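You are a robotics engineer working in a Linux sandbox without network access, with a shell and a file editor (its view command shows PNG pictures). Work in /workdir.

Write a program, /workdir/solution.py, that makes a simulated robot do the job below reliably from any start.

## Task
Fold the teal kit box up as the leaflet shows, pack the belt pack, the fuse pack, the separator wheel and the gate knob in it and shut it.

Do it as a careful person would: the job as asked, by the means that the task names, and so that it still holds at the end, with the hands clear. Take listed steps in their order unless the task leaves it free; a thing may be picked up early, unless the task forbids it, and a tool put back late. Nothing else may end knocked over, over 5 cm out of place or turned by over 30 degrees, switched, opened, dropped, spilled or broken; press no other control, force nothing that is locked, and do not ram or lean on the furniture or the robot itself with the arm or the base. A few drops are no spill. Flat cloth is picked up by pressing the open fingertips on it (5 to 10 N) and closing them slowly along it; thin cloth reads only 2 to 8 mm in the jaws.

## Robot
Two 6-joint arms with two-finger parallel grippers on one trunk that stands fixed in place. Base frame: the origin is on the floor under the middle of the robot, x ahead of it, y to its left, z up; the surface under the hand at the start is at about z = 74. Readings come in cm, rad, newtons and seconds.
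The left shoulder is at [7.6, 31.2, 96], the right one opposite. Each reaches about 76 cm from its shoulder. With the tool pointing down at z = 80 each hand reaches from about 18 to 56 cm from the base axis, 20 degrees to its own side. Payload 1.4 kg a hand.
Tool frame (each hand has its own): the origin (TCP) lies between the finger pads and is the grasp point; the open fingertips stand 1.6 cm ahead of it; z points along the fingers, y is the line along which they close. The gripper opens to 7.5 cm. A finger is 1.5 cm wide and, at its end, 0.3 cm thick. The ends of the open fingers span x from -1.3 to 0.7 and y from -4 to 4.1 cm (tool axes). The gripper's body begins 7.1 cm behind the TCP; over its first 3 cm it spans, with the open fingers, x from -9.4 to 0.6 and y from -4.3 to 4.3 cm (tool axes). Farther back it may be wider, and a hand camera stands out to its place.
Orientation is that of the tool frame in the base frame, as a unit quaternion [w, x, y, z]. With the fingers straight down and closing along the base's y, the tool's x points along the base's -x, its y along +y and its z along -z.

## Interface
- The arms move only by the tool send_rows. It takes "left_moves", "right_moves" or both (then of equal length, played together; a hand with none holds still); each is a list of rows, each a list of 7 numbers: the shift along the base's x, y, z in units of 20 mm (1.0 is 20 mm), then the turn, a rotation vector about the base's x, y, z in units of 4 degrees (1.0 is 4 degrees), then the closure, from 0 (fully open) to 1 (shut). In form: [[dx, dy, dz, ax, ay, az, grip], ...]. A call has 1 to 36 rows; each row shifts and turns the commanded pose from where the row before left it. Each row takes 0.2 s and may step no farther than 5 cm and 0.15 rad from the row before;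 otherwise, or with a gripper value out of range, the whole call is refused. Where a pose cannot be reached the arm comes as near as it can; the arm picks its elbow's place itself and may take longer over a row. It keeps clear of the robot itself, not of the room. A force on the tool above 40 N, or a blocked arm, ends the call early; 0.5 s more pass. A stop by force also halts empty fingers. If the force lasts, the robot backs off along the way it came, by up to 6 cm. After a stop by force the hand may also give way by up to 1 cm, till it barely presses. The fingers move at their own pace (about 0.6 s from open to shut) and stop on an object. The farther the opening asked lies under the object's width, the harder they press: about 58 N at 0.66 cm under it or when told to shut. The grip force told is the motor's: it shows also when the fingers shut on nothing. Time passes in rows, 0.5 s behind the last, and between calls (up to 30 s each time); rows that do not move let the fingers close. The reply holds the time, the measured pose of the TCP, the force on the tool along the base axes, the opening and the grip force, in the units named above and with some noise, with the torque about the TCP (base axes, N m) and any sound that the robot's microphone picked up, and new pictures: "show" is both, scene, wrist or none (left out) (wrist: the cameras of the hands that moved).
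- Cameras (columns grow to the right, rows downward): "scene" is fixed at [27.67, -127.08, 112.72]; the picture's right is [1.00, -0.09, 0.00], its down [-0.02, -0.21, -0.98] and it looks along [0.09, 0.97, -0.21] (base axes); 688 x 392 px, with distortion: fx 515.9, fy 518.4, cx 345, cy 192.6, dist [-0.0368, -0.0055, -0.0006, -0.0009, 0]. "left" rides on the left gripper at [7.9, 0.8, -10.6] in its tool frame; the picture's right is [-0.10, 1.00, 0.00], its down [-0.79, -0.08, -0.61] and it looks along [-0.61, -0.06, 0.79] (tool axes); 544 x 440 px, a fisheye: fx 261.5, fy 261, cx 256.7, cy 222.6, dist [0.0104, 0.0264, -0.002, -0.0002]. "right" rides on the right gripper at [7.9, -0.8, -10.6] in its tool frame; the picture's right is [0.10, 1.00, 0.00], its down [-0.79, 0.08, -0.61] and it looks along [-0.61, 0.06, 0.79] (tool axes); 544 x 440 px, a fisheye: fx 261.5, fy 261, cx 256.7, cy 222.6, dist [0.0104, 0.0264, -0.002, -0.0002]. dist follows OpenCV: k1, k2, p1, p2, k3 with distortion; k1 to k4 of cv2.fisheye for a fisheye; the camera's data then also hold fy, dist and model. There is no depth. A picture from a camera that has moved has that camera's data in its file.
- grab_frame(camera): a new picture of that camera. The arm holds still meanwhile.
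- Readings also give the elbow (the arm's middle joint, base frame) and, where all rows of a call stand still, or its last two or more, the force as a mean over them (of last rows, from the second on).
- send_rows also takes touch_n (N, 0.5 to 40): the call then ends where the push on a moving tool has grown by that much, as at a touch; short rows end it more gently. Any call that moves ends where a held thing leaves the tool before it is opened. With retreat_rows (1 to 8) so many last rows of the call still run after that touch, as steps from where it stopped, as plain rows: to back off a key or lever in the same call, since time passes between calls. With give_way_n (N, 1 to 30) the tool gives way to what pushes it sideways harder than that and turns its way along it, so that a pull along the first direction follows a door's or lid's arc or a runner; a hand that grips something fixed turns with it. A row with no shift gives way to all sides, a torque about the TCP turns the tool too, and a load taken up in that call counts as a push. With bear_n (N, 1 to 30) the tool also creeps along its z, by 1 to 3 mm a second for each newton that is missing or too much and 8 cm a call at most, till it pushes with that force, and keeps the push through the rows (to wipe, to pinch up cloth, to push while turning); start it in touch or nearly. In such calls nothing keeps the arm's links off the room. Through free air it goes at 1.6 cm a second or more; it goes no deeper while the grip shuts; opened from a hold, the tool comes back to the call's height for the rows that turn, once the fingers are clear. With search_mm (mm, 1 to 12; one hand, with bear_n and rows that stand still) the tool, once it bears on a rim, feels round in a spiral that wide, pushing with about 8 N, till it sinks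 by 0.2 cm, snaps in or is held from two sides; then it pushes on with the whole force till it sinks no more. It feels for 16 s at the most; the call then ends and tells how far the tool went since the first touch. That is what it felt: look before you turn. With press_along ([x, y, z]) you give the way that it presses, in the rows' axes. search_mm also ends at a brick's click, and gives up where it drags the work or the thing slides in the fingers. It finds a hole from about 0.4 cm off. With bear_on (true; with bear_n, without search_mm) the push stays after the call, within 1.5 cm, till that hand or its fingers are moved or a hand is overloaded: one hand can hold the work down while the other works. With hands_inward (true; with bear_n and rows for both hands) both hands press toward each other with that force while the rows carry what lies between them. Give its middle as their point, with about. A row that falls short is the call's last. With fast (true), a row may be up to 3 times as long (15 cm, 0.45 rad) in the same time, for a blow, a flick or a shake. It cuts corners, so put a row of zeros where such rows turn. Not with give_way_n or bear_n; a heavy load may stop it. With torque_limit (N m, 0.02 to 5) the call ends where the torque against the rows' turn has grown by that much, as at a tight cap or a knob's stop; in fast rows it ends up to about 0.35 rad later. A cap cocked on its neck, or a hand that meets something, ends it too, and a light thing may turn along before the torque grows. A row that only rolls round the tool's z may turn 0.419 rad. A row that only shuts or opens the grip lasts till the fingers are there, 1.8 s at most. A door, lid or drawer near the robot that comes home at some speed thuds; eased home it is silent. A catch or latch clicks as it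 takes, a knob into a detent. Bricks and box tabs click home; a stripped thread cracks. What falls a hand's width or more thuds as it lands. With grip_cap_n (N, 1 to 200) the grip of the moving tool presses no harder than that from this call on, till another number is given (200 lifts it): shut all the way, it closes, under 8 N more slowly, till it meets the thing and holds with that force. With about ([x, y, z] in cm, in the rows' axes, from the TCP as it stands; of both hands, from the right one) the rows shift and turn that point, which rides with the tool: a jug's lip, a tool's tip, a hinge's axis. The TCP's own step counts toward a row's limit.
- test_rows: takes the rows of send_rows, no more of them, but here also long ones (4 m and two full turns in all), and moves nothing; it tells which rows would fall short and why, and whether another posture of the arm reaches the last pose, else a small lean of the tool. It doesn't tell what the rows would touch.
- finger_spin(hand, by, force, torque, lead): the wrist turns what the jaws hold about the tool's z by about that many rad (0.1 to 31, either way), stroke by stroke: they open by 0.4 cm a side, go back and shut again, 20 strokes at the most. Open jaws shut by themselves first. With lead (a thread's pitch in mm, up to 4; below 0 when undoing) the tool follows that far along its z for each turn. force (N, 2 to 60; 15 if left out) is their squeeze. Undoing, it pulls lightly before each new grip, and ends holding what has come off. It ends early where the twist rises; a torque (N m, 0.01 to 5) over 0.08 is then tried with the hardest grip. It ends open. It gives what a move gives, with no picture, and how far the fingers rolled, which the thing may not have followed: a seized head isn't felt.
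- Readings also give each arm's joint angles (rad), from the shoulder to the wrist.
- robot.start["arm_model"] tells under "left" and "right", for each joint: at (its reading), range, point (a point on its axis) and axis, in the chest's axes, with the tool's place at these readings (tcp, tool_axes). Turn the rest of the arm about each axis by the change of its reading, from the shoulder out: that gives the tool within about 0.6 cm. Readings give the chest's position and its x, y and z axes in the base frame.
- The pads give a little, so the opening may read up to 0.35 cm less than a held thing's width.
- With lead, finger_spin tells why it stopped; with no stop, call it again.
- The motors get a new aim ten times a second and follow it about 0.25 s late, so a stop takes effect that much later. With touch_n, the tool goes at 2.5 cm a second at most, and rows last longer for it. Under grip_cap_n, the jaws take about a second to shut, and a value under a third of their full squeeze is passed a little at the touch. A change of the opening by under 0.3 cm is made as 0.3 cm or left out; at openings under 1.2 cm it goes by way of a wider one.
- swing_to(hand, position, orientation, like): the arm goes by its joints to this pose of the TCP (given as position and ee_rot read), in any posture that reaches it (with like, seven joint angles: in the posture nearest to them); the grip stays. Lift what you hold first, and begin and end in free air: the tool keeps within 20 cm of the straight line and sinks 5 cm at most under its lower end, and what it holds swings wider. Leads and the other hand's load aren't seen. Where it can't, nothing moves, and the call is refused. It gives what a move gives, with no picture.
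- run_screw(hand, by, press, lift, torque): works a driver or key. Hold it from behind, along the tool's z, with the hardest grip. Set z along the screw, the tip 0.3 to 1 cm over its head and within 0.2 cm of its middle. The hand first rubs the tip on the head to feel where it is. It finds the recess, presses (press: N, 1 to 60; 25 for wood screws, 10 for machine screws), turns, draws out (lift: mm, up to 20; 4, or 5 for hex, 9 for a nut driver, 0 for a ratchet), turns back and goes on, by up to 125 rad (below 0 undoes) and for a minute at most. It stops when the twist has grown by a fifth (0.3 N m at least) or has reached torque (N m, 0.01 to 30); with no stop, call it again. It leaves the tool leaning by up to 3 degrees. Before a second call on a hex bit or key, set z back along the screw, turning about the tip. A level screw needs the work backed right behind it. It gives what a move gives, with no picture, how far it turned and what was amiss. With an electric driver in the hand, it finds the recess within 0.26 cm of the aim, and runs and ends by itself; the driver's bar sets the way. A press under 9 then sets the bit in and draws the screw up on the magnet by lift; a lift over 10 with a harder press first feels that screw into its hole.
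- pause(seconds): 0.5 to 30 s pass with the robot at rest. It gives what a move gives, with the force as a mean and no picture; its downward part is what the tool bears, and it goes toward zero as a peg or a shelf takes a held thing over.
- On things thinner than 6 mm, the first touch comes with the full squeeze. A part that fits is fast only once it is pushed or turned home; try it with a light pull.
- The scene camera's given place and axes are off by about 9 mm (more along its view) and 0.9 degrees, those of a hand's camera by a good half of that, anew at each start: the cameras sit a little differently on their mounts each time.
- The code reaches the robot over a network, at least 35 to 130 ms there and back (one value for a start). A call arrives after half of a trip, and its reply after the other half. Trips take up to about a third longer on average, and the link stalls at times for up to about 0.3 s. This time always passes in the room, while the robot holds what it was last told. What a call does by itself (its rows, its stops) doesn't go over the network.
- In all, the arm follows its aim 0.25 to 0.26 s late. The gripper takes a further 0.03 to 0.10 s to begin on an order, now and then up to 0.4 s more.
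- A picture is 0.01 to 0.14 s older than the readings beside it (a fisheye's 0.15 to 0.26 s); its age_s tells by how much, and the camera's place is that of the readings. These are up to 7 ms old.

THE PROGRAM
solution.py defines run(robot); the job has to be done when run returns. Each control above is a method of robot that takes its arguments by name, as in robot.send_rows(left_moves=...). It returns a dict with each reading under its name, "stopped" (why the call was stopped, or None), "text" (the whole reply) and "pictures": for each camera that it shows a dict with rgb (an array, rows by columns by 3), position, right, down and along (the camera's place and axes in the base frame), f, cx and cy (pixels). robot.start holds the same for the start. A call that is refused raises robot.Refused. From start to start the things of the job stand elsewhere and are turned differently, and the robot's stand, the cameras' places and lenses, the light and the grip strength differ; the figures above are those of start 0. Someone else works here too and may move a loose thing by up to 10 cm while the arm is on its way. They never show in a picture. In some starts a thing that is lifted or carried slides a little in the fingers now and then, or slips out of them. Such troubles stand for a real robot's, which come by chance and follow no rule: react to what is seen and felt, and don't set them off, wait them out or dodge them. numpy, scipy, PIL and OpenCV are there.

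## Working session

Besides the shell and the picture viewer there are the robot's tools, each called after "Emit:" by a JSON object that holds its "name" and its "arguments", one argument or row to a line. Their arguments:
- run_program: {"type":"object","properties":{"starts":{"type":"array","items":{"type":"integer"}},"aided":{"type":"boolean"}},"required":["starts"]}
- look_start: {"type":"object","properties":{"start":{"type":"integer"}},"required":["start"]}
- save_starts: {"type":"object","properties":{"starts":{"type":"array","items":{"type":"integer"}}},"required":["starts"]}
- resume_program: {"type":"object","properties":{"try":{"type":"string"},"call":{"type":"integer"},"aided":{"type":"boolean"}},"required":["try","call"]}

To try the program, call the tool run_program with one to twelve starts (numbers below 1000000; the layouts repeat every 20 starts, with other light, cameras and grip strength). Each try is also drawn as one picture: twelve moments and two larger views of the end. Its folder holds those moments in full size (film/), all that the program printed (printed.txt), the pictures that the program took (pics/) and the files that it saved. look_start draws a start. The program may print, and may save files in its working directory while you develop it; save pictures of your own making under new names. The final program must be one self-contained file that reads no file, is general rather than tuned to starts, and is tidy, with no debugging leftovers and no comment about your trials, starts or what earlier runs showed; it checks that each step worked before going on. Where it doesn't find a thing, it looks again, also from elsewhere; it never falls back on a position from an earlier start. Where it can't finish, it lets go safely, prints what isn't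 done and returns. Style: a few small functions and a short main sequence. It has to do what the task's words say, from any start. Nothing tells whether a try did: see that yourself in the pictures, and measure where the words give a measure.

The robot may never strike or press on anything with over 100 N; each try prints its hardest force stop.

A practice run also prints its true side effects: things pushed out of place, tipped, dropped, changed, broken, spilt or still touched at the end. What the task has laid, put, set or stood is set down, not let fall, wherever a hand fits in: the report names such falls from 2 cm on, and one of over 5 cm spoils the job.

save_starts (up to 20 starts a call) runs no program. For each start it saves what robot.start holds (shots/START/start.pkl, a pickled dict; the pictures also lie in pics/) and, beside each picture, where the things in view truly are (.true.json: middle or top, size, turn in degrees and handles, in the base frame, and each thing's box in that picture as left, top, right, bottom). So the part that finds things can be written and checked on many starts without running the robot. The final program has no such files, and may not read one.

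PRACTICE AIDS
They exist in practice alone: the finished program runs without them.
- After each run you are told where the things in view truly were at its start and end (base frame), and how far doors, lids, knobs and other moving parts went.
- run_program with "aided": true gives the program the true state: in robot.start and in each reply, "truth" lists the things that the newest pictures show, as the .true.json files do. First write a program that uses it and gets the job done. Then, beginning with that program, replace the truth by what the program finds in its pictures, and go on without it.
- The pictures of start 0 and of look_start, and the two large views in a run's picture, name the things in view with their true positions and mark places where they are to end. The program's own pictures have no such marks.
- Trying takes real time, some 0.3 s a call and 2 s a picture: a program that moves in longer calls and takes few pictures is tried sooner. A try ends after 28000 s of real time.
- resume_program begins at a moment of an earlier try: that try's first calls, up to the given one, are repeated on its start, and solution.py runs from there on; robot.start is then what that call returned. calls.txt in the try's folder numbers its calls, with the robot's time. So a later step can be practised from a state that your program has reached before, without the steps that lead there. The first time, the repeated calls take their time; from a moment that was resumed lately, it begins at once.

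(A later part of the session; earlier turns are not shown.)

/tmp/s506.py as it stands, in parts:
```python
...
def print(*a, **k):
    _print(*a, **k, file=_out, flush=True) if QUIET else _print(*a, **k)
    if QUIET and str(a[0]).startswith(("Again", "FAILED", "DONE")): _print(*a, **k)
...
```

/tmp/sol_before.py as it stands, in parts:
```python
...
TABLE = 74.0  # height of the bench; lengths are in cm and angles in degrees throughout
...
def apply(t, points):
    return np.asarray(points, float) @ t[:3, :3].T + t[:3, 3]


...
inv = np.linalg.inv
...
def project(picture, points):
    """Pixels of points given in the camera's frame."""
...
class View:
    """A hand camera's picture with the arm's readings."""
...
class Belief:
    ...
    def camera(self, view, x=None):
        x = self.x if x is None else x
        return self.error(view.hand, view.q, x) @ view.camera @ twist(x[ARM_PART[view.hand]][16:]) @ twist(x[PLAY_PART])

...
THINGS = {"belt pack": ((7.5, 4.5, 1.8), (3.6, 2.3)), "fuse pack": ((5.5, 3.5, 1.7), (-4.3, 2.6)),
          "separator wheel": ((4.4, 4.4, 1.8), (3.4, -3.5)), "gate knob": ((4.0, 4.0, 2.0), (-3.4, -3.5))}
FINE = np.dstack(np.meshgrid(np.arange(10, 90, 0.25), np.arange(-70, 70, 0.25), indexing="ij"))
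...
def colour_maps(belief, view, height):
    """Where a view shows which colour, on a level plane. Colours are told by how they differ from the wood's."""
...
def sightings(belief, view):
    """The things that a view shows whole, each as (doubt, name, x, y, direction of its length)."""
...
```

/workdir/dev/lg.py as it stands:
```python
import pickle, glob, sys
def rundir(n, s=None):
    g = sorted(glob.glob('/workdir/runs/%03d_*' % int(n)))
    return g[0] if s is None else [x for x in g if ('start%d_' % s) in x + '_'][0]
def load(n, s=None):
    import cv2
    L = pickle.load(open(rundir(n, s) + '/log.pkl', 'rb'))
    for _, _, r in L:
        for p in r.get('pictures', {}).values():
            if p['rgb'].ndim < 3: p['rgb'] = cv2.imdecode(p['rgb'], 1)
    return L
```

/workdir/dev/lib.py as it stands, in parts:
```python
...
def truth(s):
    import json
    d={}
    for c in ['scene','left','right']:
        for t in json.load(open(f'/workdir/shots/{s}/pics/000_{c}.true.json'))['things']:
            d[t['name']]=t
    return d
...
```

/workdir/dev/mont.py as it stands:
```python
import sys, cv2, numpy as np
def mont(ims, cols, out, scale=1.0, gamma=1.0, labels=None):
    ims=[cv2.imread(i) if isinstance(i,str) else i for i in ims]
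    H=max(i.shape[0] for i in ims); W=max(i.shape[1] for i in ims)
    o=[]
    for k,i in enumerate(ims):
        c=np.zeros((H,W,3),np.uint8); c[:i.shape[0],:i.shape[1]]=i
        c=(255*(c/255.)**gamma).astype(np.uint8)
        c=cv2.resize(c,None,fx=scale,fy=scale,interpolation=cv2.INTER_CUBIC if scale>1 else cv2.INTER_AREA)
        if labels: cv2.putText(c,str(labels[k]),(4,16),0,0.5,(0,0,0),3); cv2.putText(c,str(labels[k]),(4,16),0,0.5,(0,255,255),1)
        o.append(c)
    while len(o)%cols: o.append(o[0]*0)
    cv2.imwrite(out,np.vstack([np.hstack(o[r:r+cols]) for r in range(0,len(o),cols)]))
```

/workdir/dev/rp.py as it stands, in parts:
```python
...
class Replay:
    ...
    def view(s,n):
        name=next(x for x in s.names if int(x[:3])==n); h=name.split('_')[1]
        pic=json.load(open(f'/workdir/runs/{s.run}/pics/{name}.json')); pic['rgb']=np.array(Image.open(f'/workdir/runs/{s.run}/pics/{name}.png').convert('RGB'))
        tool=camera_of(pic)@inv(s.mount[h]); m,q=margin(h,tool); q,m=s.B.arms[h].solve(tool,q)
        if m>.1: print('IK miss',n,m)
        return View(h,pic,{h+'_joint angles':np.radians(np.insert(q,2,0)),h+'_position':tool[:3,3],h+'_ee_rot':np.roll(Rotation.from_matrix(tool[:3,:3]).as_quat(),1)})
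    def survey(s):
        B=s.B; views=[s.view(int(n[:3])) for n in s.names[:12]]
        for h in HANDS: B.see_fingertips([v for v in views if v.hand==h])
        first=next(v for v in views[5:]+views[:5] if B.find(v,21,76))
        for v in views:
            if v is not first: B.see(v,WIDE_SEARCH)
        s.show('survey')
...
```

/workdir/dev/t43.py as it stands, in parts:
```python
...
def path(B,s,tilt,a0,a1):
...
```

View /workdir/runs/094_start148/film.png

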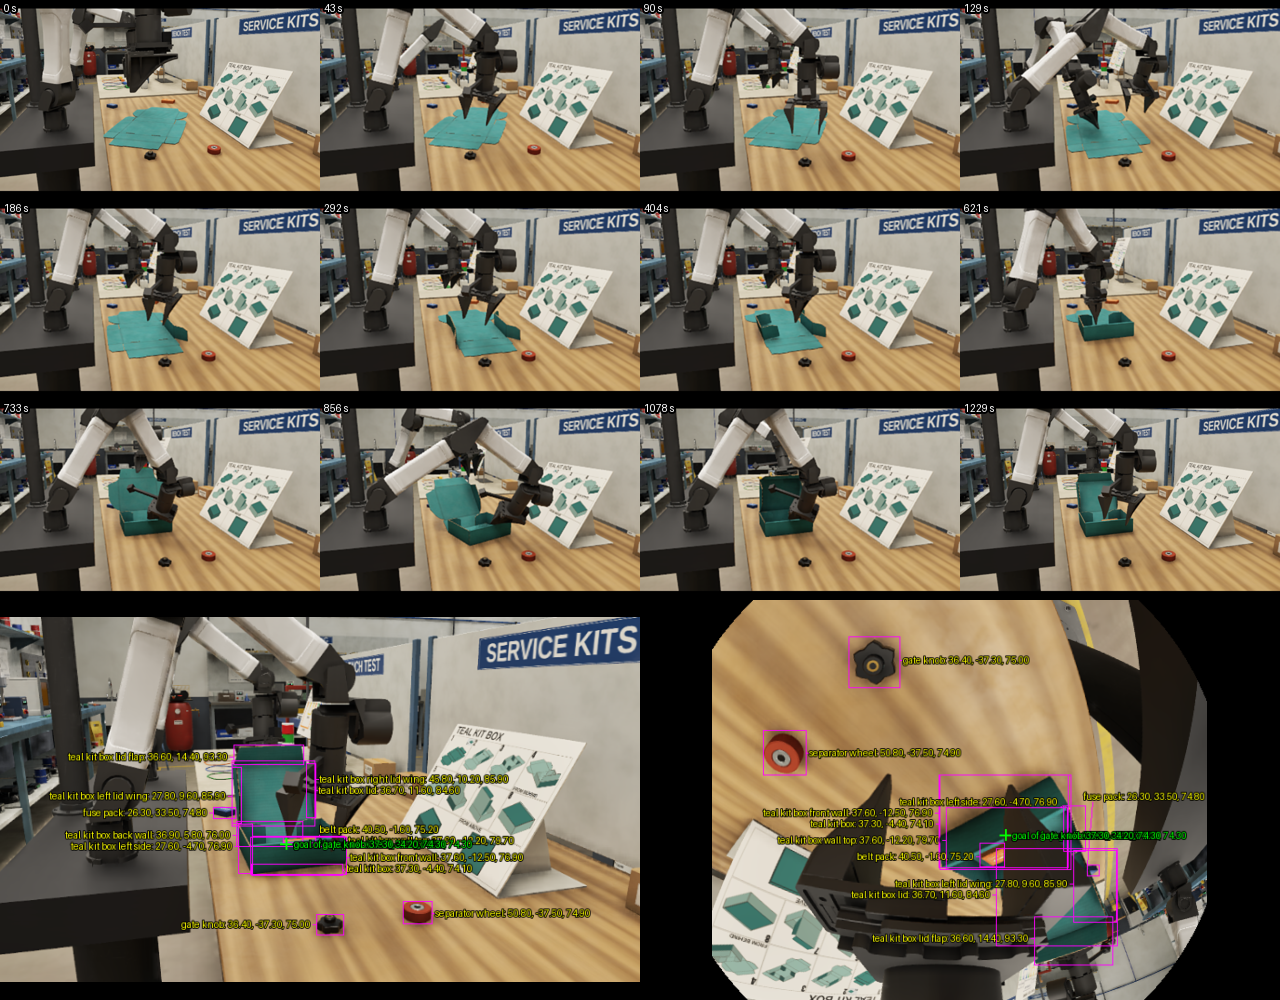

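```bash
cd /workdir; cat dev/p4_bench.py; cat dev/p8_main.py; ls runs/094_start148/pics | grep png | tr '\n' ' '
```

```text
# ---------------------------------------------------------------- the bench and the things on it

# Each thing's length, width and height, and its place in the box.
THINGS = {"belt pack": ((7.5, 4.5, 1.8), (3.6, 2.3)), "fuse pack": ((5.5, 3.5, 1.7), (-4.3, 2.6)),
          "separator wheel": ((4.4, 4.4, 1.8), (3.4, -3.5)), "gate knob": ((4.0, 4.0, 2.0), (-3.4, -3.5))}
FINE = np.dstack(np.meshgrid(np.arange(10, 90, 0.25), np.arange(-70, 70, 0.25), indexing="ij"))
GRID = FINE[::4, ::4]  # the cells of the bench's map, 1 cm wide
# Where the left hand looks from, the right one alike: place, yaw and lean.
OVERVIEWS = [((33, 36, 96), 0, (8, 0)), ((47, 34, 94), 0, (-17, 0))]
BOX_VIEWS = [((36, 22, 94), -20, (0, 0)), ((40, 14, 90), -80, (0, 15)), ((42, 12, 88), 10, (-15, 20)),
             ((34, 14, 88), -45, (10, 20))]


def station(hand, place, yaw, lean):
    s = OUTWARD[hand]
    return hand_at((place[0], s * place[1] - 3, place[2]), s * yaw, (lean[0], s * lean[1]))


def colour_maps(belief, view, height):
    """Where a view shows which colour, on a level plane. Colours are told by how they differ from the wood's."""
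    points = np.dstack([FINE, np.full(FINE.shape[:2], TABLE + height)])
    pixels = np.float32(project(view.picture, apply(inv(belief.camera(view)), points)))
    rgb = cv2.remap(view.rgb, pixels, None, cv2.INTER_LINEAR) + 4
    tint = np.log(np.dstack([rgb[..., 0] / rgb[..., 1], rgb[..., 2] / rgb[..., 1], rgb.max(-1) / view.white]))
    woody = (np.abs(tint - (0.27, -0.45, 0)) < (0.17, 0.23, 0.7)).all(-1)
    wood = np.median(np.r_[tint[woody], [(0.26, -0.4, -0.1)]], 0)
    red, blue, light = np.moveaxis(tint - wood, -1, 0)
    warmth = (rgb[..., 0] - rgb[..., 2]) / view.white / np.exp(wood[2])
    return {"wood": (np.abs(red) < 0.11) & (np.abs(blue) < 0.14) & (light > -0.6),
            "teal": (red < -0.5) & (blue < 0.55),
            "belt pack": (red - blue > 0.3) & (blue < -0.1) & (red < 0.6),
            "fuse pack": (blue > 0.58) & (red < -0.3),
            "separator wheel": (red > 0.4) & (red + blue > 0.4),
            "gate knob": (warmth < 0.2) & (light < -0.15) & (np.abs(red + 0.13) < 0.27) & (np.abs(blue - 0.25) < 0.3)}


def sightings(belief, view):
    """The things that a view shows whole, each as (doubt, name, x, y, direction of its length)."""
    maps, eye, found = colour_maps(belief, view, 0.9), belief.camera(view)[:3, 3], []
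    for name, (size, _) in THINGS.items():
        mask = cv2.morphologyEx(np.uint8(maps[name]), cv2.MORPH_CLOSE, np.ones((3, 3)))
        for contour in cv2.findContours(mask, cv2.RETR_EXTERNAL, cv2.CHAIN_APPROX_SIMPLE)[0]:
            hull = cv2.convexHull(contour)
            middle, sides, angle = cv2.minAreaRect(np.float32(FINE[hull[:, 0, 1], hull[:, 0, 0]]))
            slant = np.linalg.norm(middle - eye[:2]) / (eye[2] - TABLE)
            excess = np.sort(sides)[::-1] + 0.25 - size[:2]
            if slant < 1.6 and -1 < excess.min() and excess.max() < 0.8 + 2 * slant:
                blob = cv2.fillConvexPoly(np.zeros_like(mask), hull, 1)
                ring = cv2.dilate(blob, np.ones((13, 13))) > cv2.dilate(blob, np.ones((7, 7)))
                alone = (maps["wood"] | maps["teal"])[ring].mean()
                if alone > 0.4 and mask[blob > 0].mean() > 0.5:
                    found.append((slant + 3 * (1 - alone), name, *middle, angle + 90 * (sides[0] < sides[1])))
    return found


def cover(points):
    """The cells within the convex hull of points."""
    cells = np.int32(np.round(points[:, :2] - GRID[0, 0]))[:, ::-1]
    return cv2.fillConvexPoly(np.zeros(GRID.shape[:2], np.uint8), cv2.convexHull(cells.copy()), 1) > 0


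def box_cover(belief):
    """The cells under the box."""
    points = apply(belief.box(), edge_points(belief.angles()))
    return np.any([cover(points[EDGE_PANEL == i]) for i in range(len(PANELS))], 0)


def radius(name):
    length, width, _ = THINGS[name][0]
    return length / 2 if length == width else np.hypot(length, width) / 2


class Bench:
    """Where the bench's top is free, where the things lie, and where the box can be worked on."""

    def __init__(self, belief, views):
        seen = sorted((found for view in views for found in sightings(belief, view)), reverse=True)
        self.places = {name: np.array(place) for _, name, *place in seen}
        top = np.any([colour_maps(belief, view, 0)["wood"][::4, ::4] for view in views], 0)
        top |= ndimage.binary_dilation(box_cover(belief))
        for name in self.places:
            top |= self.distance(name) < radius(name) + 1
        parts = ndimage.label(ndimage.binary_opening(ndimage.binary_closing(top), np.ones((3, 3))))[0]
        top = ndimage.binary_fill_holes(parts == np.bincount(parts[parts > 0]).argmax())
        x, y = GRID[:, 0, 0], GRID[0, :, 1]
        edge = x[np.argmax(top[:, np.abs(y) < 45].mean(1) > 0.75)]
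        leaflet = x[np.argmax((x > 45) & ~top[:, np.abs(y + 4) < 24].all(1))]
        self.top = top & (x >= edge)[:, None]
        self.far = np.clip(leaflet - 18, 34, 37)  # the box's x for work on its far half
        self.near = min(np.clip(edge + 18, 42, 49), max(leaflet - 14.5, 39.3))  # and on its near half
        print(f"edge {edge} leaflet {leaflet} far {self.far} near {self.near}", {k[:4]: v for k, v in self.places.items()})  # dbg

    def distance(self, name):
        return np.linalg.norm(GRID - self.places[name][:2], axis=-1)

    def route(self, belief, name, penalty):
        """A way on which a thing can slide, clear of all else, to a cell with a low penalty."""
        free = self.top & ~box_cover(belief)
        for other in set(self.places) - {name}:
            free &= self.distance(other) > radius(other)
        room = ndimage.distance_transform_edt(free) - radius(name)
        steps, toll = np.hypot(*np.mgrid[-1:2, -1:2]), 3 * np.maximum(2 - room, 0) ** 2
        total = ending = penalty + 10 * np.maximum(4 - room, 0)
        for _ in range(80):
            total = np.minimum(total, ndimage.grey_erosion(total, structure=-steps) + toll)
        cells = [np.unravel_index(self.distance(name).argmin(), total.shape)]
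        while total[cells[-1]] < ending[cells[-1]]:
            i, j = cells[-1]
            di, dj = divmod((total[i - 1:i + 2, j - 1:j + 2] + steps + 99 * (steps == 0)).argmin(), 3)
            cells.append((i + di - 1, j + dj - 1))
        return [GRID[cell] for cell in cells[:0:-4][::-1]]


def survey(rig):
    """Finds the blank, calibrates both arms on it and maps the bench."""
    belief, views = rig.belief, []
    for place in OVERVIEWS + BOX_VIEWS:
        rig.move({hand: [station(hand, *place)] for hand in HANDS}, grip=dict.fromkeys(HANDS, OPEN), speed=15)
        views += [rig.view(hand) for hand in HANDS]
    for hand in HANDS:
        belief.see_fingertips([view for view in views if view.hand == hand])
    first = next((view for view in views[5:] + views[:5] if belief.find(view, 21, 76)), None)
    if first is None:
        raise Failed("the flat box was not found")
    for view in views:
        if view is not first:
            belief.see(view, WIDE_SEARCH)
    rig.park("left", "right")
    return Bench(belief, views)


# ---------------------------------------------------------------- the job

def fold_up(rig, bench):
    """The leaflet's steps in their order, but for the last. The box is slid to where the hands reach each crease."""
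    fold(rig, bench, "far side", (bench.far, -11.5), (84, 108))
    fold(rig, bench, "near side", (bench.near, -11.5), (84, 108))
    for half, place in ("near", (bench.near, -11.5)), ("far", (bench.far, -9)):
        for end in "back", "front":
            fold(rig, bench, f"{half} {end} ear", place, (72, 112))
    lock_front(rig, bench)
    fold_back(rig, bench)
    for wing in WINGS:
        fold_on_lid(rig, bench, wing, (min(bench.near + 0.5, 42), -13, 22), 89)
    fold_on_lid(rig, bench, "flap", (38, -4), 44)


def shut(rig):
    repeat(rig, lambda: min(map(rig.angle, LID)) > 82, lambda _: tuck_flap(rig), lambda: inspect_lid(rig), "the lid does not stay shut")


def job(rig, bench):  # dbg
    fold_up(rig, bench)  # dbg
    for name in THINGS:  # dbg
        pack(rig, bench, name)  # dbg
        mark(rig, bench, name[:4])  # dbg
    shut(rig)  # dbg


def run(robot):
    rig = Rig(robot)
    left = ["fold the box", *(f"pack the {name}" for name in THINGS), "shut the lid"]
    try:
        bench = survey(rig)
        fold_up(rig, bench)
        left.pop(0)
        for name in THINGS:
            pack(rig, bench, name)
            left.pop(0)
        shut(rig)
        print("The box is folded, packed and shut.")
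    except Exception as why:
        print(f"Giving up: {why}. Not done: {', '.join(left)}.")
        with contextlib.suppress(Failed, robot.Refused):
            rig.withdraw()
000_left.png 000_right.png 000_scene.png 003_left.png 005_right.png 009_left.png 011_right.png 015_left.png 017_right.png 020_left.png 023_right.png 026_left.png 029_right.png 032_left.png 034_right.png 041_left.png 052_left.png 057_right.png 068_right.png 073_right.png 084_right.png 089_left.png 091_right.png 101_left.png 104_right.png 110_right.png 113_left.png 156_right.png 161_left.png 163_right.png 172_left.png 174_right.png 180_right.png 188_left.png 221_right.png 226_right.png 233_left.png 243_left.png 247_left.png 255_right.png 264_right.png 269_left.png 271_right.png 280_left.png 282_right.png 288_right.png 294_left.png 303_left.png 308_left.png 316_right.png 325_right.png 329_left.png 336_right.png 348_right.png 389_right.png 393_right.png 409_right.png 413_right.png 421_right.png 425_left.png 428_right.png 456_right.png 472_right.png 475_left.png 480_right.png 487_right.png 492_right.png 500_left.png 514_right.png 516_left.png 521_right.png 530_left.png 543_right.png 545_left.png 551_right.png 558_right.png 562_right.png 569_left.png 582_right.png 584_left.png 589_right.png 603_right.png 605_left.png 610_left.png 619_left.png 626_left.png 631_left.png 635_right.png 639_left.png 643_right.png 647_left.png 651_right.png 656_left.png 660_right.png 664_left.png 668_right.png 
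```

```bash
cd /workdir; cat dev/rp.py; python - <<'E'
import cv2,glob,numpy as np
fs=sorted(glob.glob('runs/094_start148/pics/*_left.png'))
fs=fs[:4]+fs[-8:]
ims=[cv2.putText(cv2.imread(f),f.split('/')[-1],(5,20),0,0.6,(255,255,255),2) for f in fs]
cv2.imwrite('/tmp/m.png',np.vstack([np.hstack(ims[i:i+4]) for i in range(0,12,4)])[::,::])
E
```

```text
"""Offline replay helpers for runs of the final build."""
from lib import *
import json, sys
from PIL import Image
class Replay:
    def __init__(s, run, st):
        s.run=run; S=start(st); s.B=Belief(S); s.ims=[]
        s.mount={h:inv(read_pose(S,h))@camera_of(S['pictures'][h]) for h in HANDS}
        s.names=[os.path.basename(f)[:-4] for f in sorted(glob.glob(f'/workdir/runs/{run}/pics/*.png'))][3:]
    def view(s,n):
        name=next(x for x in s.names if int(x[:3])==n); h=name.split('_')[1]
        pic=json.load(open(f'/workdir/runs/{s.run}/pics/{name}.json')); pic['rgb']=np.array(Image.open(f'/workdir/runs/{s.run}/pics/{name}.png').convert('RGB'))
        tool=camera_of(pic)@inv(s.mount[h]); m,q=margin(h,tool); q,m=s.B.arms[h].solve(tool,q)
        if m>.1: print('IK miss',n,m)
        return View(h,pic,{h+'_joint angles':np.radians(np.insert(q,2,0)),h+'_position':tool[:3,3],h+'_ee_rot':np.roll(Rotation.from_matrix(tool[:3,:3]).as_quat(),1)})
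    def survey(s):
        B=s.B; views=[s.view(int(n[:3])) for n in s.names[:12]]
        for h in HANDS: B.see_fingertips([v for v in views if v.hand==h])
        first=next(v for v in views[5:]+views[:5] if B.find(v,21,76))
        for v in views:
            if v is not first: B.see(v,WIDE_SEARCH)
        s.show('survey')
    def show(s,t):
        B=s.B; sd=dict(zip(CREASES,np.sqrt(np.diag(B.cov))[CREASE_PART]))
        print(t,B.place,' '.join(f"{k} {B.angles()[k]:.0f}~{sd[k]:.0f}" for k in LID+WINGS),SEEN[-4:]); SEEN.clear()
    def look(s,n):
        s.B.loosen(.3,.7); v=s.view(n); print(s.B.see(v,WIDE_SEARCH),end=' '); s.show(n); s.ims.append(overlay(s.B,v))
    def meas(s,n,q):
        s.B.loosen(1,2); v=s.view(n); print(s.B.measure(v,q),end=' '); s.show(n); s.ims.append(overlay(s.B,v))
    def lid(s,n,flap=False):
        s.meas(n,[(LID,[(90,90,90)]+[(*x,s.B.angles()['flap']) for x in LID_STATES])]+[(['flap'],np.c_[-24:130:6])]*flap)
    def wing(s,n,w): s.meas(n,[([w],np.c_[-24:130:6])])
    def sheet(s,k=4,f=.8,sel=None):
        ims=[cv2.resize(i,None,fx=f,fy=f) for j,i in enumerate(s.ims) if sel is None or j in sel]
        while len(ims)%k: ims.append(ims[0]*0)
        cv2.imwrite('/tmp/a.png',np.vstack([np.hstack(ims[i:i+k]) for i in range(0,len(ims),k)]))
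```

View /tmp/m.png

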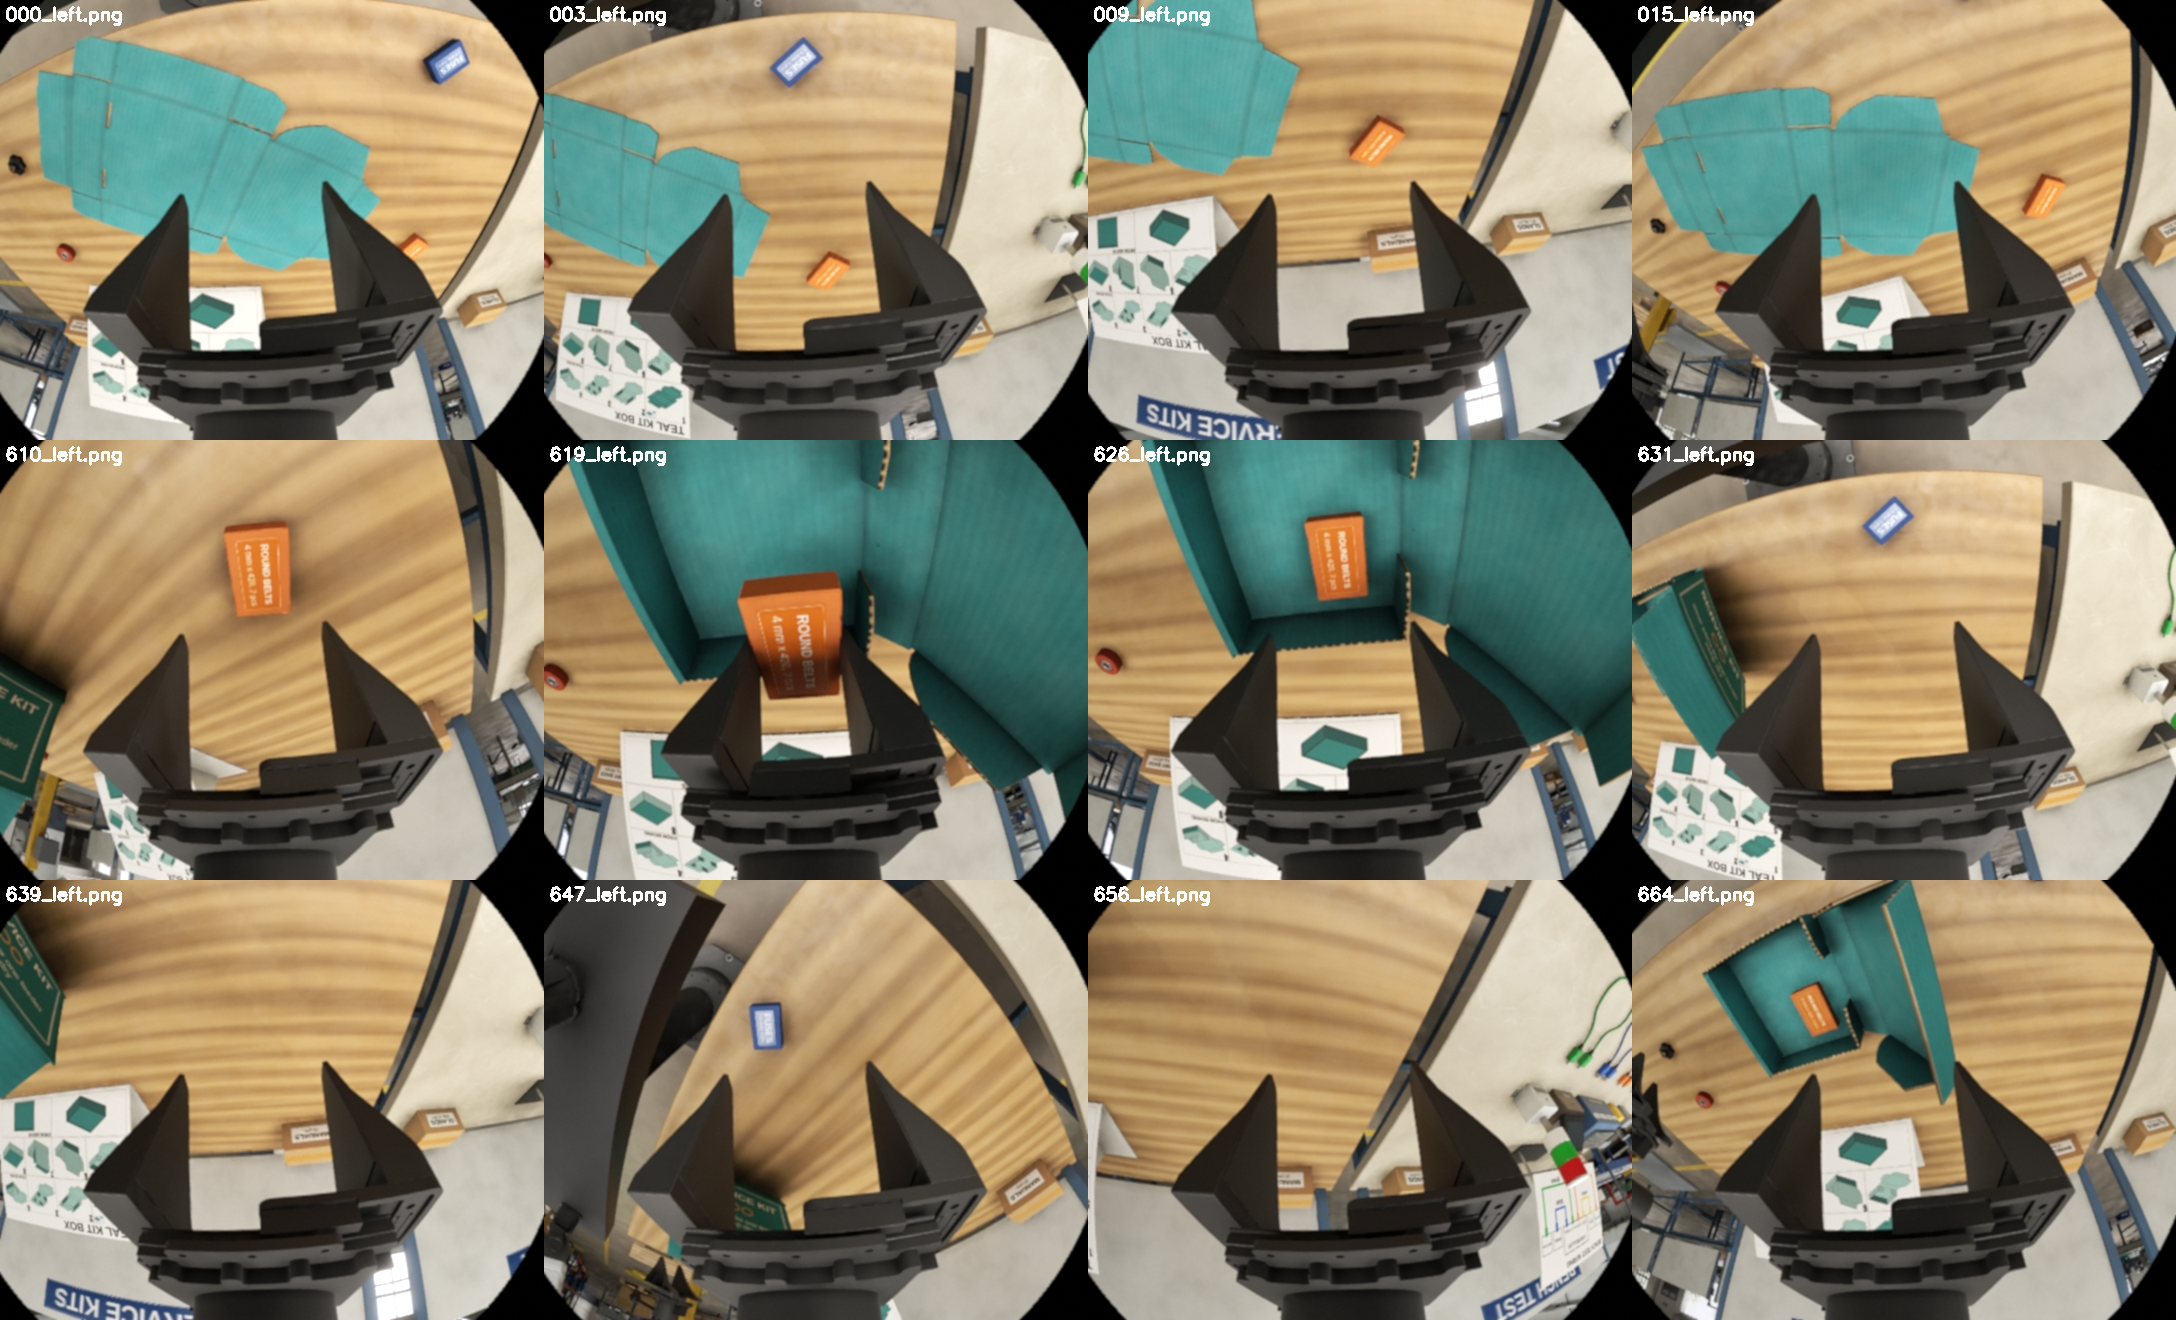

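```bash
cd /workdir/dev; cat lib.py; ls; ls ../shots | tr '\n' ' '; ls ../runs | wc -l; du -sh ../runs
```

```text
import glob, os
os.chdir('/workdir/dev')
exec(''.join(open(f).read() for f in sorted(glob.glob('p[0-8]_*.py')))+open('dbg.py').read())
from lg import *
from mont import mont
def start(s): return pickle.load(open(f'/workdir/shots/{s}/start.pkl','rb'))
def truth(s):
    import json
    d={}
    for c in ['scene','left','right']:
        for t in json.load(open(f'/workdir/shots/{s}/pics/000_{c}.true.json'))['things']:
            d[t['name']]=t
    return d
def camera_of(pic): return frame(pic["position"], [pic[a] for a in ("right", "down", "along")])
S2=start(2); ARMS={h:Arm(S2,h) for h in HANDS}
def margin(h,pose):
    a=ARMS[h]; best=-99
    az=np.degrees(np.arctan2(pose[1,3]-a.points[0][1],pose[0,3]-6))*a.axes[0][2]
    yaw=np.degrees(np.arctan2(-pose[1,0],-pose[0,0]))
    q0=np.array([az,40,60,60,90,np.clip((az*a.axes[0][2]-yaw)*-a.axes[5][2],-110,110)])
    q,m=a.solve(pose,q0)
    if m>.05: return -m,q
    return np.abs(q[:,None]-a.limits).min(),q
def belief_at(n,name,s=None):
    M=pickle.load(open(rundir(n,s)+'/marks.pkl','rb'))[name]
    B=Belief(M['model']); B.x=np.array(M['x']); B.cov=np.array(M['cov']); B.loose=np.array(M['loose']); return B
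def views_of(L):
    out=[]
    for i,(name,kw,r) in enumerate(L):
        if 'left_position' in r: now=r
        for h in HANDS:
            if h in r.get('pictures',{}) and name!='start':
                v=View(h,r['pictures'][h],now); v.i=i; v.truth=r.get('truth'); v.now=now; out.append(v)
    return out

# ---- rough shape of an arm, as spheres (offline planning only)
def _toolspheres():
    S=[]
    for x in (-8,-5.5,-3,-0.7):
        for y in (-2.9,0,2.9): S.append((x,y,-8.6,1.7))
    for x in (-6,-2.5):
        for y in (-3.5,0,3.5): S.append((x,y,-11,2))
    S+= [(-4.3,0,-14,3.2),(2.5,0,-10,1.8),(5,0,-10.5,2),(8.3,0,-11,2.8)]
    return np.array(S,float)
TOOLS=_toolspheres()
def spheres(h,pose,gap=7.5,q=None):
    if q is None: m,q=margin(h,pose)
    tool,P,A=ARMS[h].chain(q)
    S=[np.c_[apply(pose,TOOLS[:,:3]),TOOLS[:,3]]]
    F=[(x,s*(gap/2+0.15+0.07*(1.6-z)),z,0.3+0.07*(1.6-z)) for s in (-1,1) for z in (1.3,0,-1.5,-3,-4.5,-6) for x in np.arange(0.3,-1.3-(1.6-z)*0.93,-1.2)]
    F=np.array(F); S.append(np.c_[apply(pose,F[:,:3]),F[:,3]])
    c=P[5]-pose[:3,2]*3.6; out=unit(P[4]-c)
    S.append([[*(c+out*k),3.3] for k in (0,3.5,7)])
    S.append([[*P[3],3.6],[*(P[3]+out*4),3.2]])
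    S.append([[*((P[3]+c)/2+out*5.5),3.2]])
    S.append([[*(P[2]+(P[3]-P[2])*t),4.3] for t in np.linspace(0,0.9,8)])
    S.append([[*(P[1]+(P[2]-P[1])*t),4.5] for t in np.linspace(0,1,8)])
    return np.vstack(S)
def gap_between(a,b):
    d=np.linalg.norm(a[:,None,:3]-b[None,:,:3],axis=-1)-a[:,None,3]-b[None,:,3]
    i,j=np.unravel_index(d.argmin(),d.shape); return d.min(),i,j
def plate_gap(a):
    a=a[:-8]; d=np.c_[np.maximum(a[:,0]-17,0),np.maximum(np.maximum(80-a[:,2],a[:,2]-86),0)]
    return (np.linalg.norm(d,axis=1)-a[:,3]).min()
def check(B,left=None,right=None,gl=0,gr=7.5):
    out=[];S={}
    for h,p,g in (("left",left,gl),("right",right,gr)):
        if p is None: continue
        m,q=margin(h,B@p); S[h]=spheres(h,B@p,g,q)
        out.append("%s lim %.0f elbow %.0f plate %.1f low %.1f"%(h[0],m,q[2],plate_gap(S[h]),(S[h][:len(TOOLS),2]-S[h][:len(TOOLS),3]).min()-TABLE))
    if len(S)==2: out.append("apart %.1f (%d,%d)"%gap_between(S["left"],S["right"]))
    return " | ".join(out)
def card_gap(S, box, angles):
    best=(99,None)
    for name,pose in panel_poses(angles).items():
        p=apply(inv(box@pose),S[:,:3]); c=np.array(PANELS[name][3]); n=unit((np.roll(c,-1,0)-c)[:,::-1]*[1,-1])
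        out=np.maximum((p[:,:2]@n.T-(c*n).sum(1)).max(1),0)
        d=(np.hypot(out,p[:,2])-S[:,3]-CARD).min()
        if d<best[0] and abs((box@pose)[2,2])<0.99: best=(d,name)
    return best
all.py
base.py
bench53.pkl
cal53.pkl
calib.pkl
cam.py
dall.sh
dbg.py
dry.py
e1.py
e10.py
e11.py
e12.py
e13.py
e14.py
e15.py
e16.py
e17.py
e18.py
e19.py
e2.py
e20.py
e21.py
e22.py
e23.py
e24.py
e25.py
e26.py
e27.py
e28.py
e29.py
e3.py
e30.py
e31.py
e32.py
e33.py
e34.py
e35.py
e36.py
e37.py
e38.py
e39.py
e4.py
e40.py
e41.py
e42.py
e43.py
e44.py
e45.py
e46.py
e47.py
e48.py
e49.py
e5.py
e50.py
e6.py
e7.py
e8.py
e9.py
ed.py
errmodel.py
film.py
final.py
flatfit.py
lg.py
lib.py
lifts.py
median.npy
mk.py
mont.py
old
old_p2.txt
opt.py
outline.py
p1_geometry.py
p2_belief.py
p3_rig.py
p4_bench.py
p5_things.py
p6_fold.py
p7_lid.py
p8_main.py
pr.sh
probe.pkl
rp.py
show.py
t1.py
t10.py
t11.py
t12.py
t13.py
t14.py
t15.py
t16.py
t17.py
t18.py
t19.py
t2.py
t20.py
t21.py
t22.py
t23.py
t24.py
t25.py
t26.py
t27.py
t28.py
t29.py
t3.py
t30.py
t31.py
t32.py
t33.py
t34.py
t35.py
t36.py
t37.py
t38.py
t39.py
t4.py
t40.py
t41.py
t42.py
t43.py
t44.py
t45.py
t46.py
t47.py
t48.py
t49.py
t5.py
t50.py
t51.py
t52.py
t53.py
t54.py
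t55.py
t56.py
t57.py
t58.py
t59.py
t6.py
t60.py
t61.py
t62.py
t63.py
t64.py
t7.py
t8.py
t9.py
tips.py
tips2.py
tr.py
v1
v2
v3
zoom.py
0 1 10 11 12 13 132 14 15 16 17 18 19 2 3 4 5 6 7 8 9 182
10G	../runs
```

Emit:
{"name": "save_starts", "arguments": {
  "starts": [148]
}}

```text
shots/148: start.pkl, pics/000_scene.true.json, pics/000_right.true.json, pics/000_left.true.json
```

```bash
cd /workdir/dev; cat > t65.py <<'E'
from rp import *
R=Replay('094_start148',148); R.survey(); B=R.B
tiles=[]
for n in (3,631,647):
    v=R.view(n); maps=colour_maps(B,v,0.9)
    i,j=int((26.3-10)*4),int((33.5+70)*4)
    m=np.uint8(maps['fuse pack']); mask=cv2.morphologyEx(m,cv2.MORPH_CLOSE,np.ones((3,3)))
    for c in cv2.findContours(mask, cv2.RETR_EXTERNAL, cv2.CHAIN_APPROX_SIMPLE)[0]:
        hull=cv2.convexHull(c); mid,sides,a=cv2.minAreaRect(np.float32(FINE[hull[:,0,1],hull[:,0,0]]))
        if np.linalg.norm(np.array(mid)-(26.3,33.5))<5:
            blob=cv2.fillConvexPoly(np.zeros_like(mask),hull,1); ring=cv2.dilate(blob,np.ones((13,13)))>cv2.dilate(blob,np.ones((7,7)))
            print(n,np.round(mid,1),np.round(sides,1),'fill',mask[blob>0].mean(),'alone',(maps['wood']|maps['teal'])[ring].mean())
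    points = np.dstack([FINE, np.full(FINE.shape[:2], TABLE + .9)])
    pixels = np.float32(project(v.picture, apply(inv(B.camera(v)), points)))
    rgb = cv2.remap(v.rgb, pixels, None, cv2.INTER_LINEAR)
    sl=np.s_[i-30:i+30,j-30:j+30]
    tiles.append(np.vstack([rgb[sl][...,::-1],np.dstack([mask[sl]*255,maps['wood'][sl]*120,maps['gate knob'][sl]*255])]))
    print(np.round(rgb[i,j-10:j+10:2]))
cv2.imwrite('/tmp/a.png',cv2.resize(np.hstack(tiles).astype(np.uint8),None,fx=6,fy=6,interpolation=0))
E
python t65.py
```

```text
survey [ 38.94  -5.76 -29.03] back 0~0 lid -0~0 flap 0~0 far wing 0~0 near wing -0~0 ['202/203', '219/226', '258/259', '235/245']
3 [27.  33.4] [3.2 5.2] fill 0.3807829181494662 alone 0.6908602150537635
[[177. 149. 117.]
 [126. 119. 132.]
 [ 80. 100. 149.]
 [126. 142. 182.]
 [192. 200. 223.]
 [214. 221. 238.]
 [202. 209. 226.]
 [205. 212. 228.]
 [240. 245. 254.]
 [186. 197. 222.]]
631 [27.  33.5] [3.2 5.2] fill 0.39436619718309857 alone 0.753968253968254
[[186. 156. 121.]
 [136. 125. 130.]
 [ 82. 101. 150.]
 [114. 133. 177.]
 [194. 203. 227.]
 [214. 222. 240.]
 [207. 216. 233.]
 [208. 215. 231.]
 [245. 250. 254.]
 [200. 209. 232.]]
647 [26.9 33.2] [3.4 5.5] fill 0.4612903225806452 alone 0.9769230769230769
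[[126. 121. 135.]
 [ 79.  97. 143.]
 [136. 149. 182.]
 [188. 194. 212.]
 [204. 209. 223.]
 [200. 204. 218.]
 [206. 210. 223.]
 [220. 225. 234.]
 [191. 199. 217.]
 [ 88. 110. 157.]]
```

View /tmp/a.png

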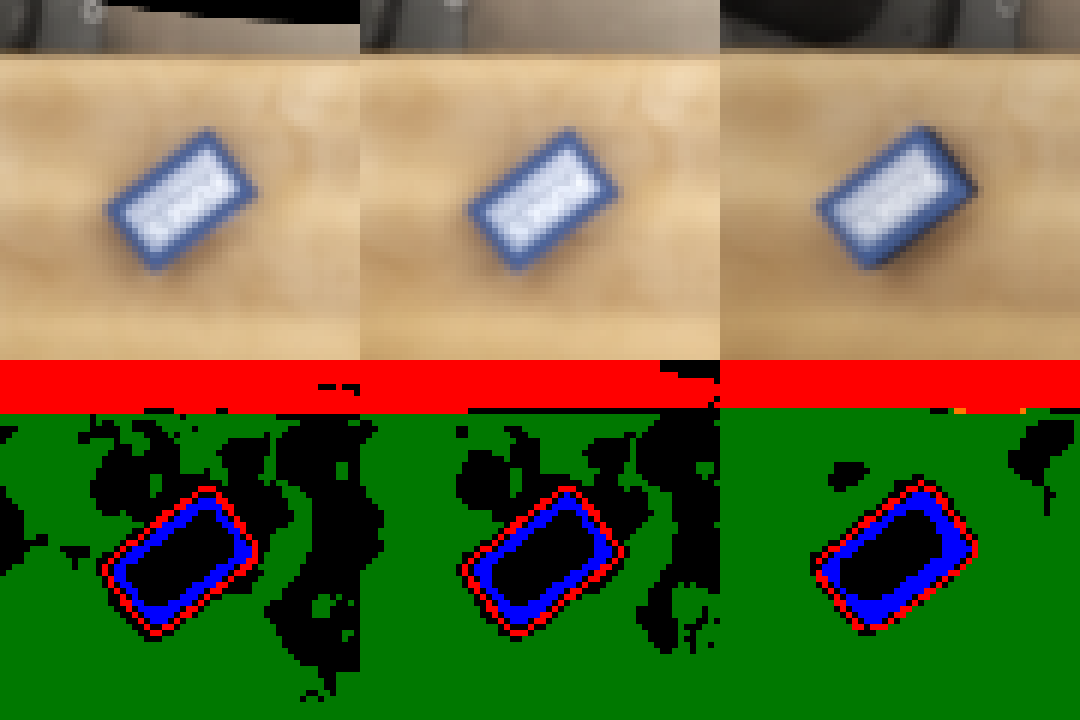

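```bash
cd /workdir/dev; nproc; cat > t66.py <<'E'
"""Patches of the things in survey pictures of all runs."""
from lib import *
import json
from PIL import Image
from multiprocessing import Pool
cv2.setNumThreads(1)
class FB:
    def camera(s,v): return v.camera
def load(f):
    pic=json.load(open(f[:-4]+'.json')); pic['rgb']=np.array(Image.open(f).convert('RGB')); h=f[:-4].split('_')[-1]
    return View(h,pic,{h+'_joint angles':np.zeros(7),h+'_position':np.zeros(3),h+'_ee_rot':[1,0,0,0]})
def one(d):
    s=int(d.split('start')[-1]); T=truth(s%20); out=[]
    fs=[f for f in sorted(glob.glob(d+'/pics/*.png')) if 'scene' not in f][:14]
    if len(fs)<14 or int(os.path.basename(fs[-1])[:3])>45: return []
    for f in fs:
        v=load(f); seen=sightings(FB(),v)
        for name in THINGS:
            if name not in T: continue
            p=np.array(T[name]['middle']); px=project(v.picture,apply(inv(v.camera),p))
            slant=np.linalg.norm(p[:2]-v.camera[:2,3])/(v.camera[2,3]-TABLE)
            ok=any(n==name and np.hypot(x-p[0],y-p[1])<7 for _,n,x,y,_ in seen)
            out.append((f,name,px,slant,ok))
    return out
if __name__=='__main__':
    ds=sorted(glob.glob('/workdir/runs/*_start*'))
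    with Pool() as P: R=P.map(one,ds,1)
    pickle.dump(R,open('/tmp/surv.pkl','wb'))
    print(sum(map(bool,R)))
E
python -c "
from lib import *
print(truth(8)['fuse pack'])"; time OMP_NUM_THREADS=1 python t66.py
```

```text
2
{'name': 'fuse pack', 'centre': [26.3, 33.5, 74.8], 'size': [5.5, 3.5, 1.7], 'yaw': -52.0, 'tilt': 0, 'foot_top_z': [74.0, 75.7], 'box': [505, 117, 539, 159]}multiprocessing.pool.RemoteTraceback: 
"""
Traceback (most recent call last):
  File "/workdir/dev/t66.py", line 20, in one
    p=np.array(T[name]['middle']); px=project(v.picture,apply(inv(v.camera),p))
               ~~~~~~~^^^^^^^^^^
KeyError: 'middle'
"""

The above exception was the direct cause of the following exception:

Traceback (most recent call last):
  File "/workdir/dev/t66.py", line 27, in <module>
    with Pool() as P: R=P.map(one,ds,1)
                        ~~~~~^^^^^^^^^^
KeyError: 'middle'

real	0m4.008s
user	0m6.188s
sys	0m1.052s
```

```bash
cd /workdir/dev; sed -i "s/\['middle'\]/['centre']/" t66.py; time OMP_NUM_THREADS=1 python t66.py; cat > t67.py <<'E'
import pickle,numpy as np,cv2
R=[r for x in pickle.load(open('/tmp/surv.pkl','rb')) for r in x]
names=["belt pack","fuse pack","separator wheel","gate knob"]
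for name in names:
    c=[r for r in R if r[1]==name and r[3]<1.3 and 30<r[2][1]<175 and np.hypot(r[2][0]-257,r[2][1]-222)<240]
    bad=[r for r in c if not r[4]]
    print(name,len(c),len(bad))
    t=[]
    for f,_,px,sl,_ in bad[:72]:
        im=cv2.copyMakeBorder(cv2.imread(f),70,70,70,70,0); x,y=np.int32(px)+70
        t.append(cv2.putText(im[y-60:y+60,x-60:x+60].copy(),f.split('/')[3].replace('_start',':')+' '+f.split('/')[-1][:5],(1,10),0,.36,(255,255,255),1))
    while len(t)%12 or not t: t.append(np.zeros((120,120,3),np.uint8))
    cv2.imwrite(f'/tmp/bad_{name[:4]}.png',np.vstack([np.hstack(t[i:i+12]) for i in range(0,len(t),12)]))
cv2.imwrite('/tmp/a.png',np.vstack([cv2.imread(f'/tmp/bad_{n[:4]}.png') for n in names]))
E
python t67.py
```

```text
111
belt pack 145 0
fuse pack 196 6
separator wheel 187 0
gate knob 214 3
real	0m44.806s
user	1m14.997s
sys	0m11.480s
```

View /tmp/a.png

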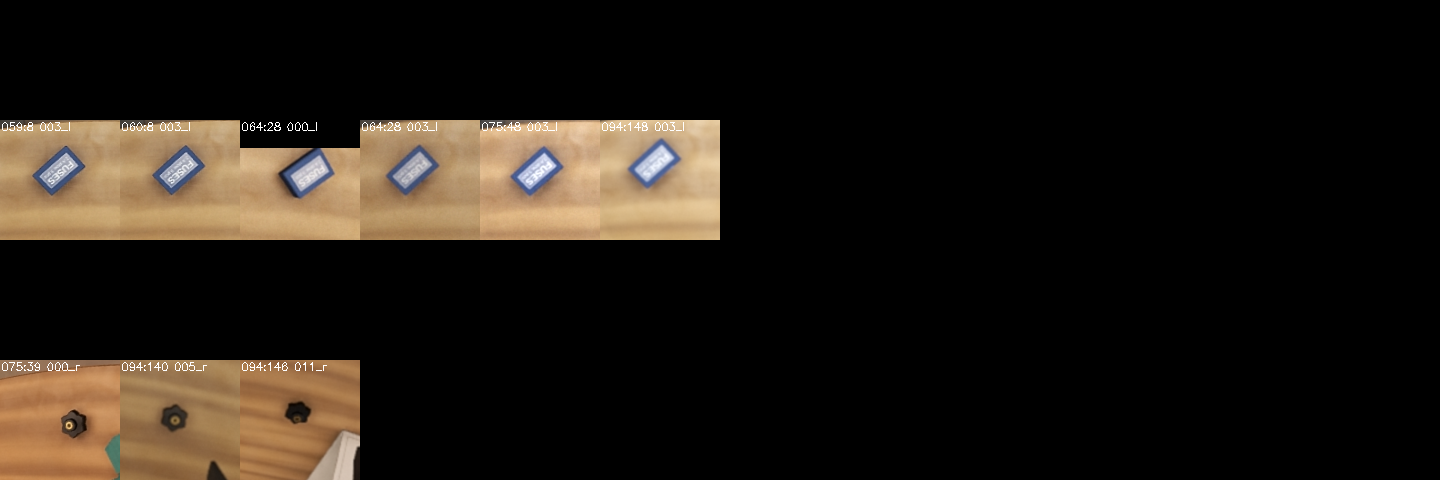

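```bash
cd /workdir/dev; cat > t68.py <<'E'
from t66 import *
R=[r for x in pickle.load(open('/tmp/surv.pkl','rb')) for r in x]
tiles=[]
for f,name,px,sl,ok in R:
    if ok or name!='gate knob' or not(sl<1.3 and 30<px[1]<175 and np.hypot(px[0]-257,px[1]-222)<240): continue
    v=load(f); B=FB(); maps=colour_maps(B,v,0.9); p=truth(int(f.split('/')[3].split('start')[1])%20)[name]['centre']
    i,j=int((p[0]-10)*4),int((p[1]+70)*4)
    m=np.uint8(maps[name]); mask=cv2.morphologyEx(m,cv2.MORPH_CLOSE,np.ones((3,3)))
    for c in cv2.findContours(mask, cv2.RETR_EXTERNAL, cv2.CHAIN_APPROX_SIMPLE)[0]:
        hull=cv2.convexHull(c); mid,sides,a=cv2.minAreaRect(np.float32(FINE[hull[:,0,1],hull[:,0,0]]))
        if np.linalg.norm(np.array(mid)-p[:2])<7:
            blob=cv2.fillConvexPoly(np.zeros_like(mask),hull,1); ring=cv2.dilate(blob,np.ones((13,13)))>cv2.dilate(blob,np.ones((7,7)))
            print(f[14:],round(sl,2),np.round(mid,1),np.round(sides,1),'fill',mask[blob>0].mean(),'alone',(maps['wood']|maps['teal'])[ring].mean())
    points = np.dstack([FINE, np.full(FINE.shape[:2], TABLE + .9)])
    pixels = np.float32(project(v.picture, apply(inv(B.camera(v)), points)))
    rgb = cv2.remap(v.rgb, pixels, None, cv2.INTER_LINEAR)
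    s=np.s_[i-30:i+30,j-30:j+30]
    tiles.append(np.vstack([rgb[s][...,::-1],np.dstack([mask[s]*255,maps['wood'][s]*120,0*mask[s]])]))
cv2.imwrite('/tmp/a.png',cv2.resize(np.hstack(tiles).astype(np.uint8),None,fx=5,fy=5,interpolation=0))
E
python t68.py
```

```text
075_start39/pics/000_right.png 0.54 [ 28.5 -29.1] [2.8 3. ] fill 0.7835820895522388 alone 1.0
094_start140/pics/005_right.png 0.28 [ 35.2 -35.6] [2.8 3. ] fill 0.8062015503875969 alone 1.0
094_start146/pics/011_right.png 0.85 [ 59.6 -36.4] [2.8 2.8] fill 0.8780487804878049 alone 1.0
```

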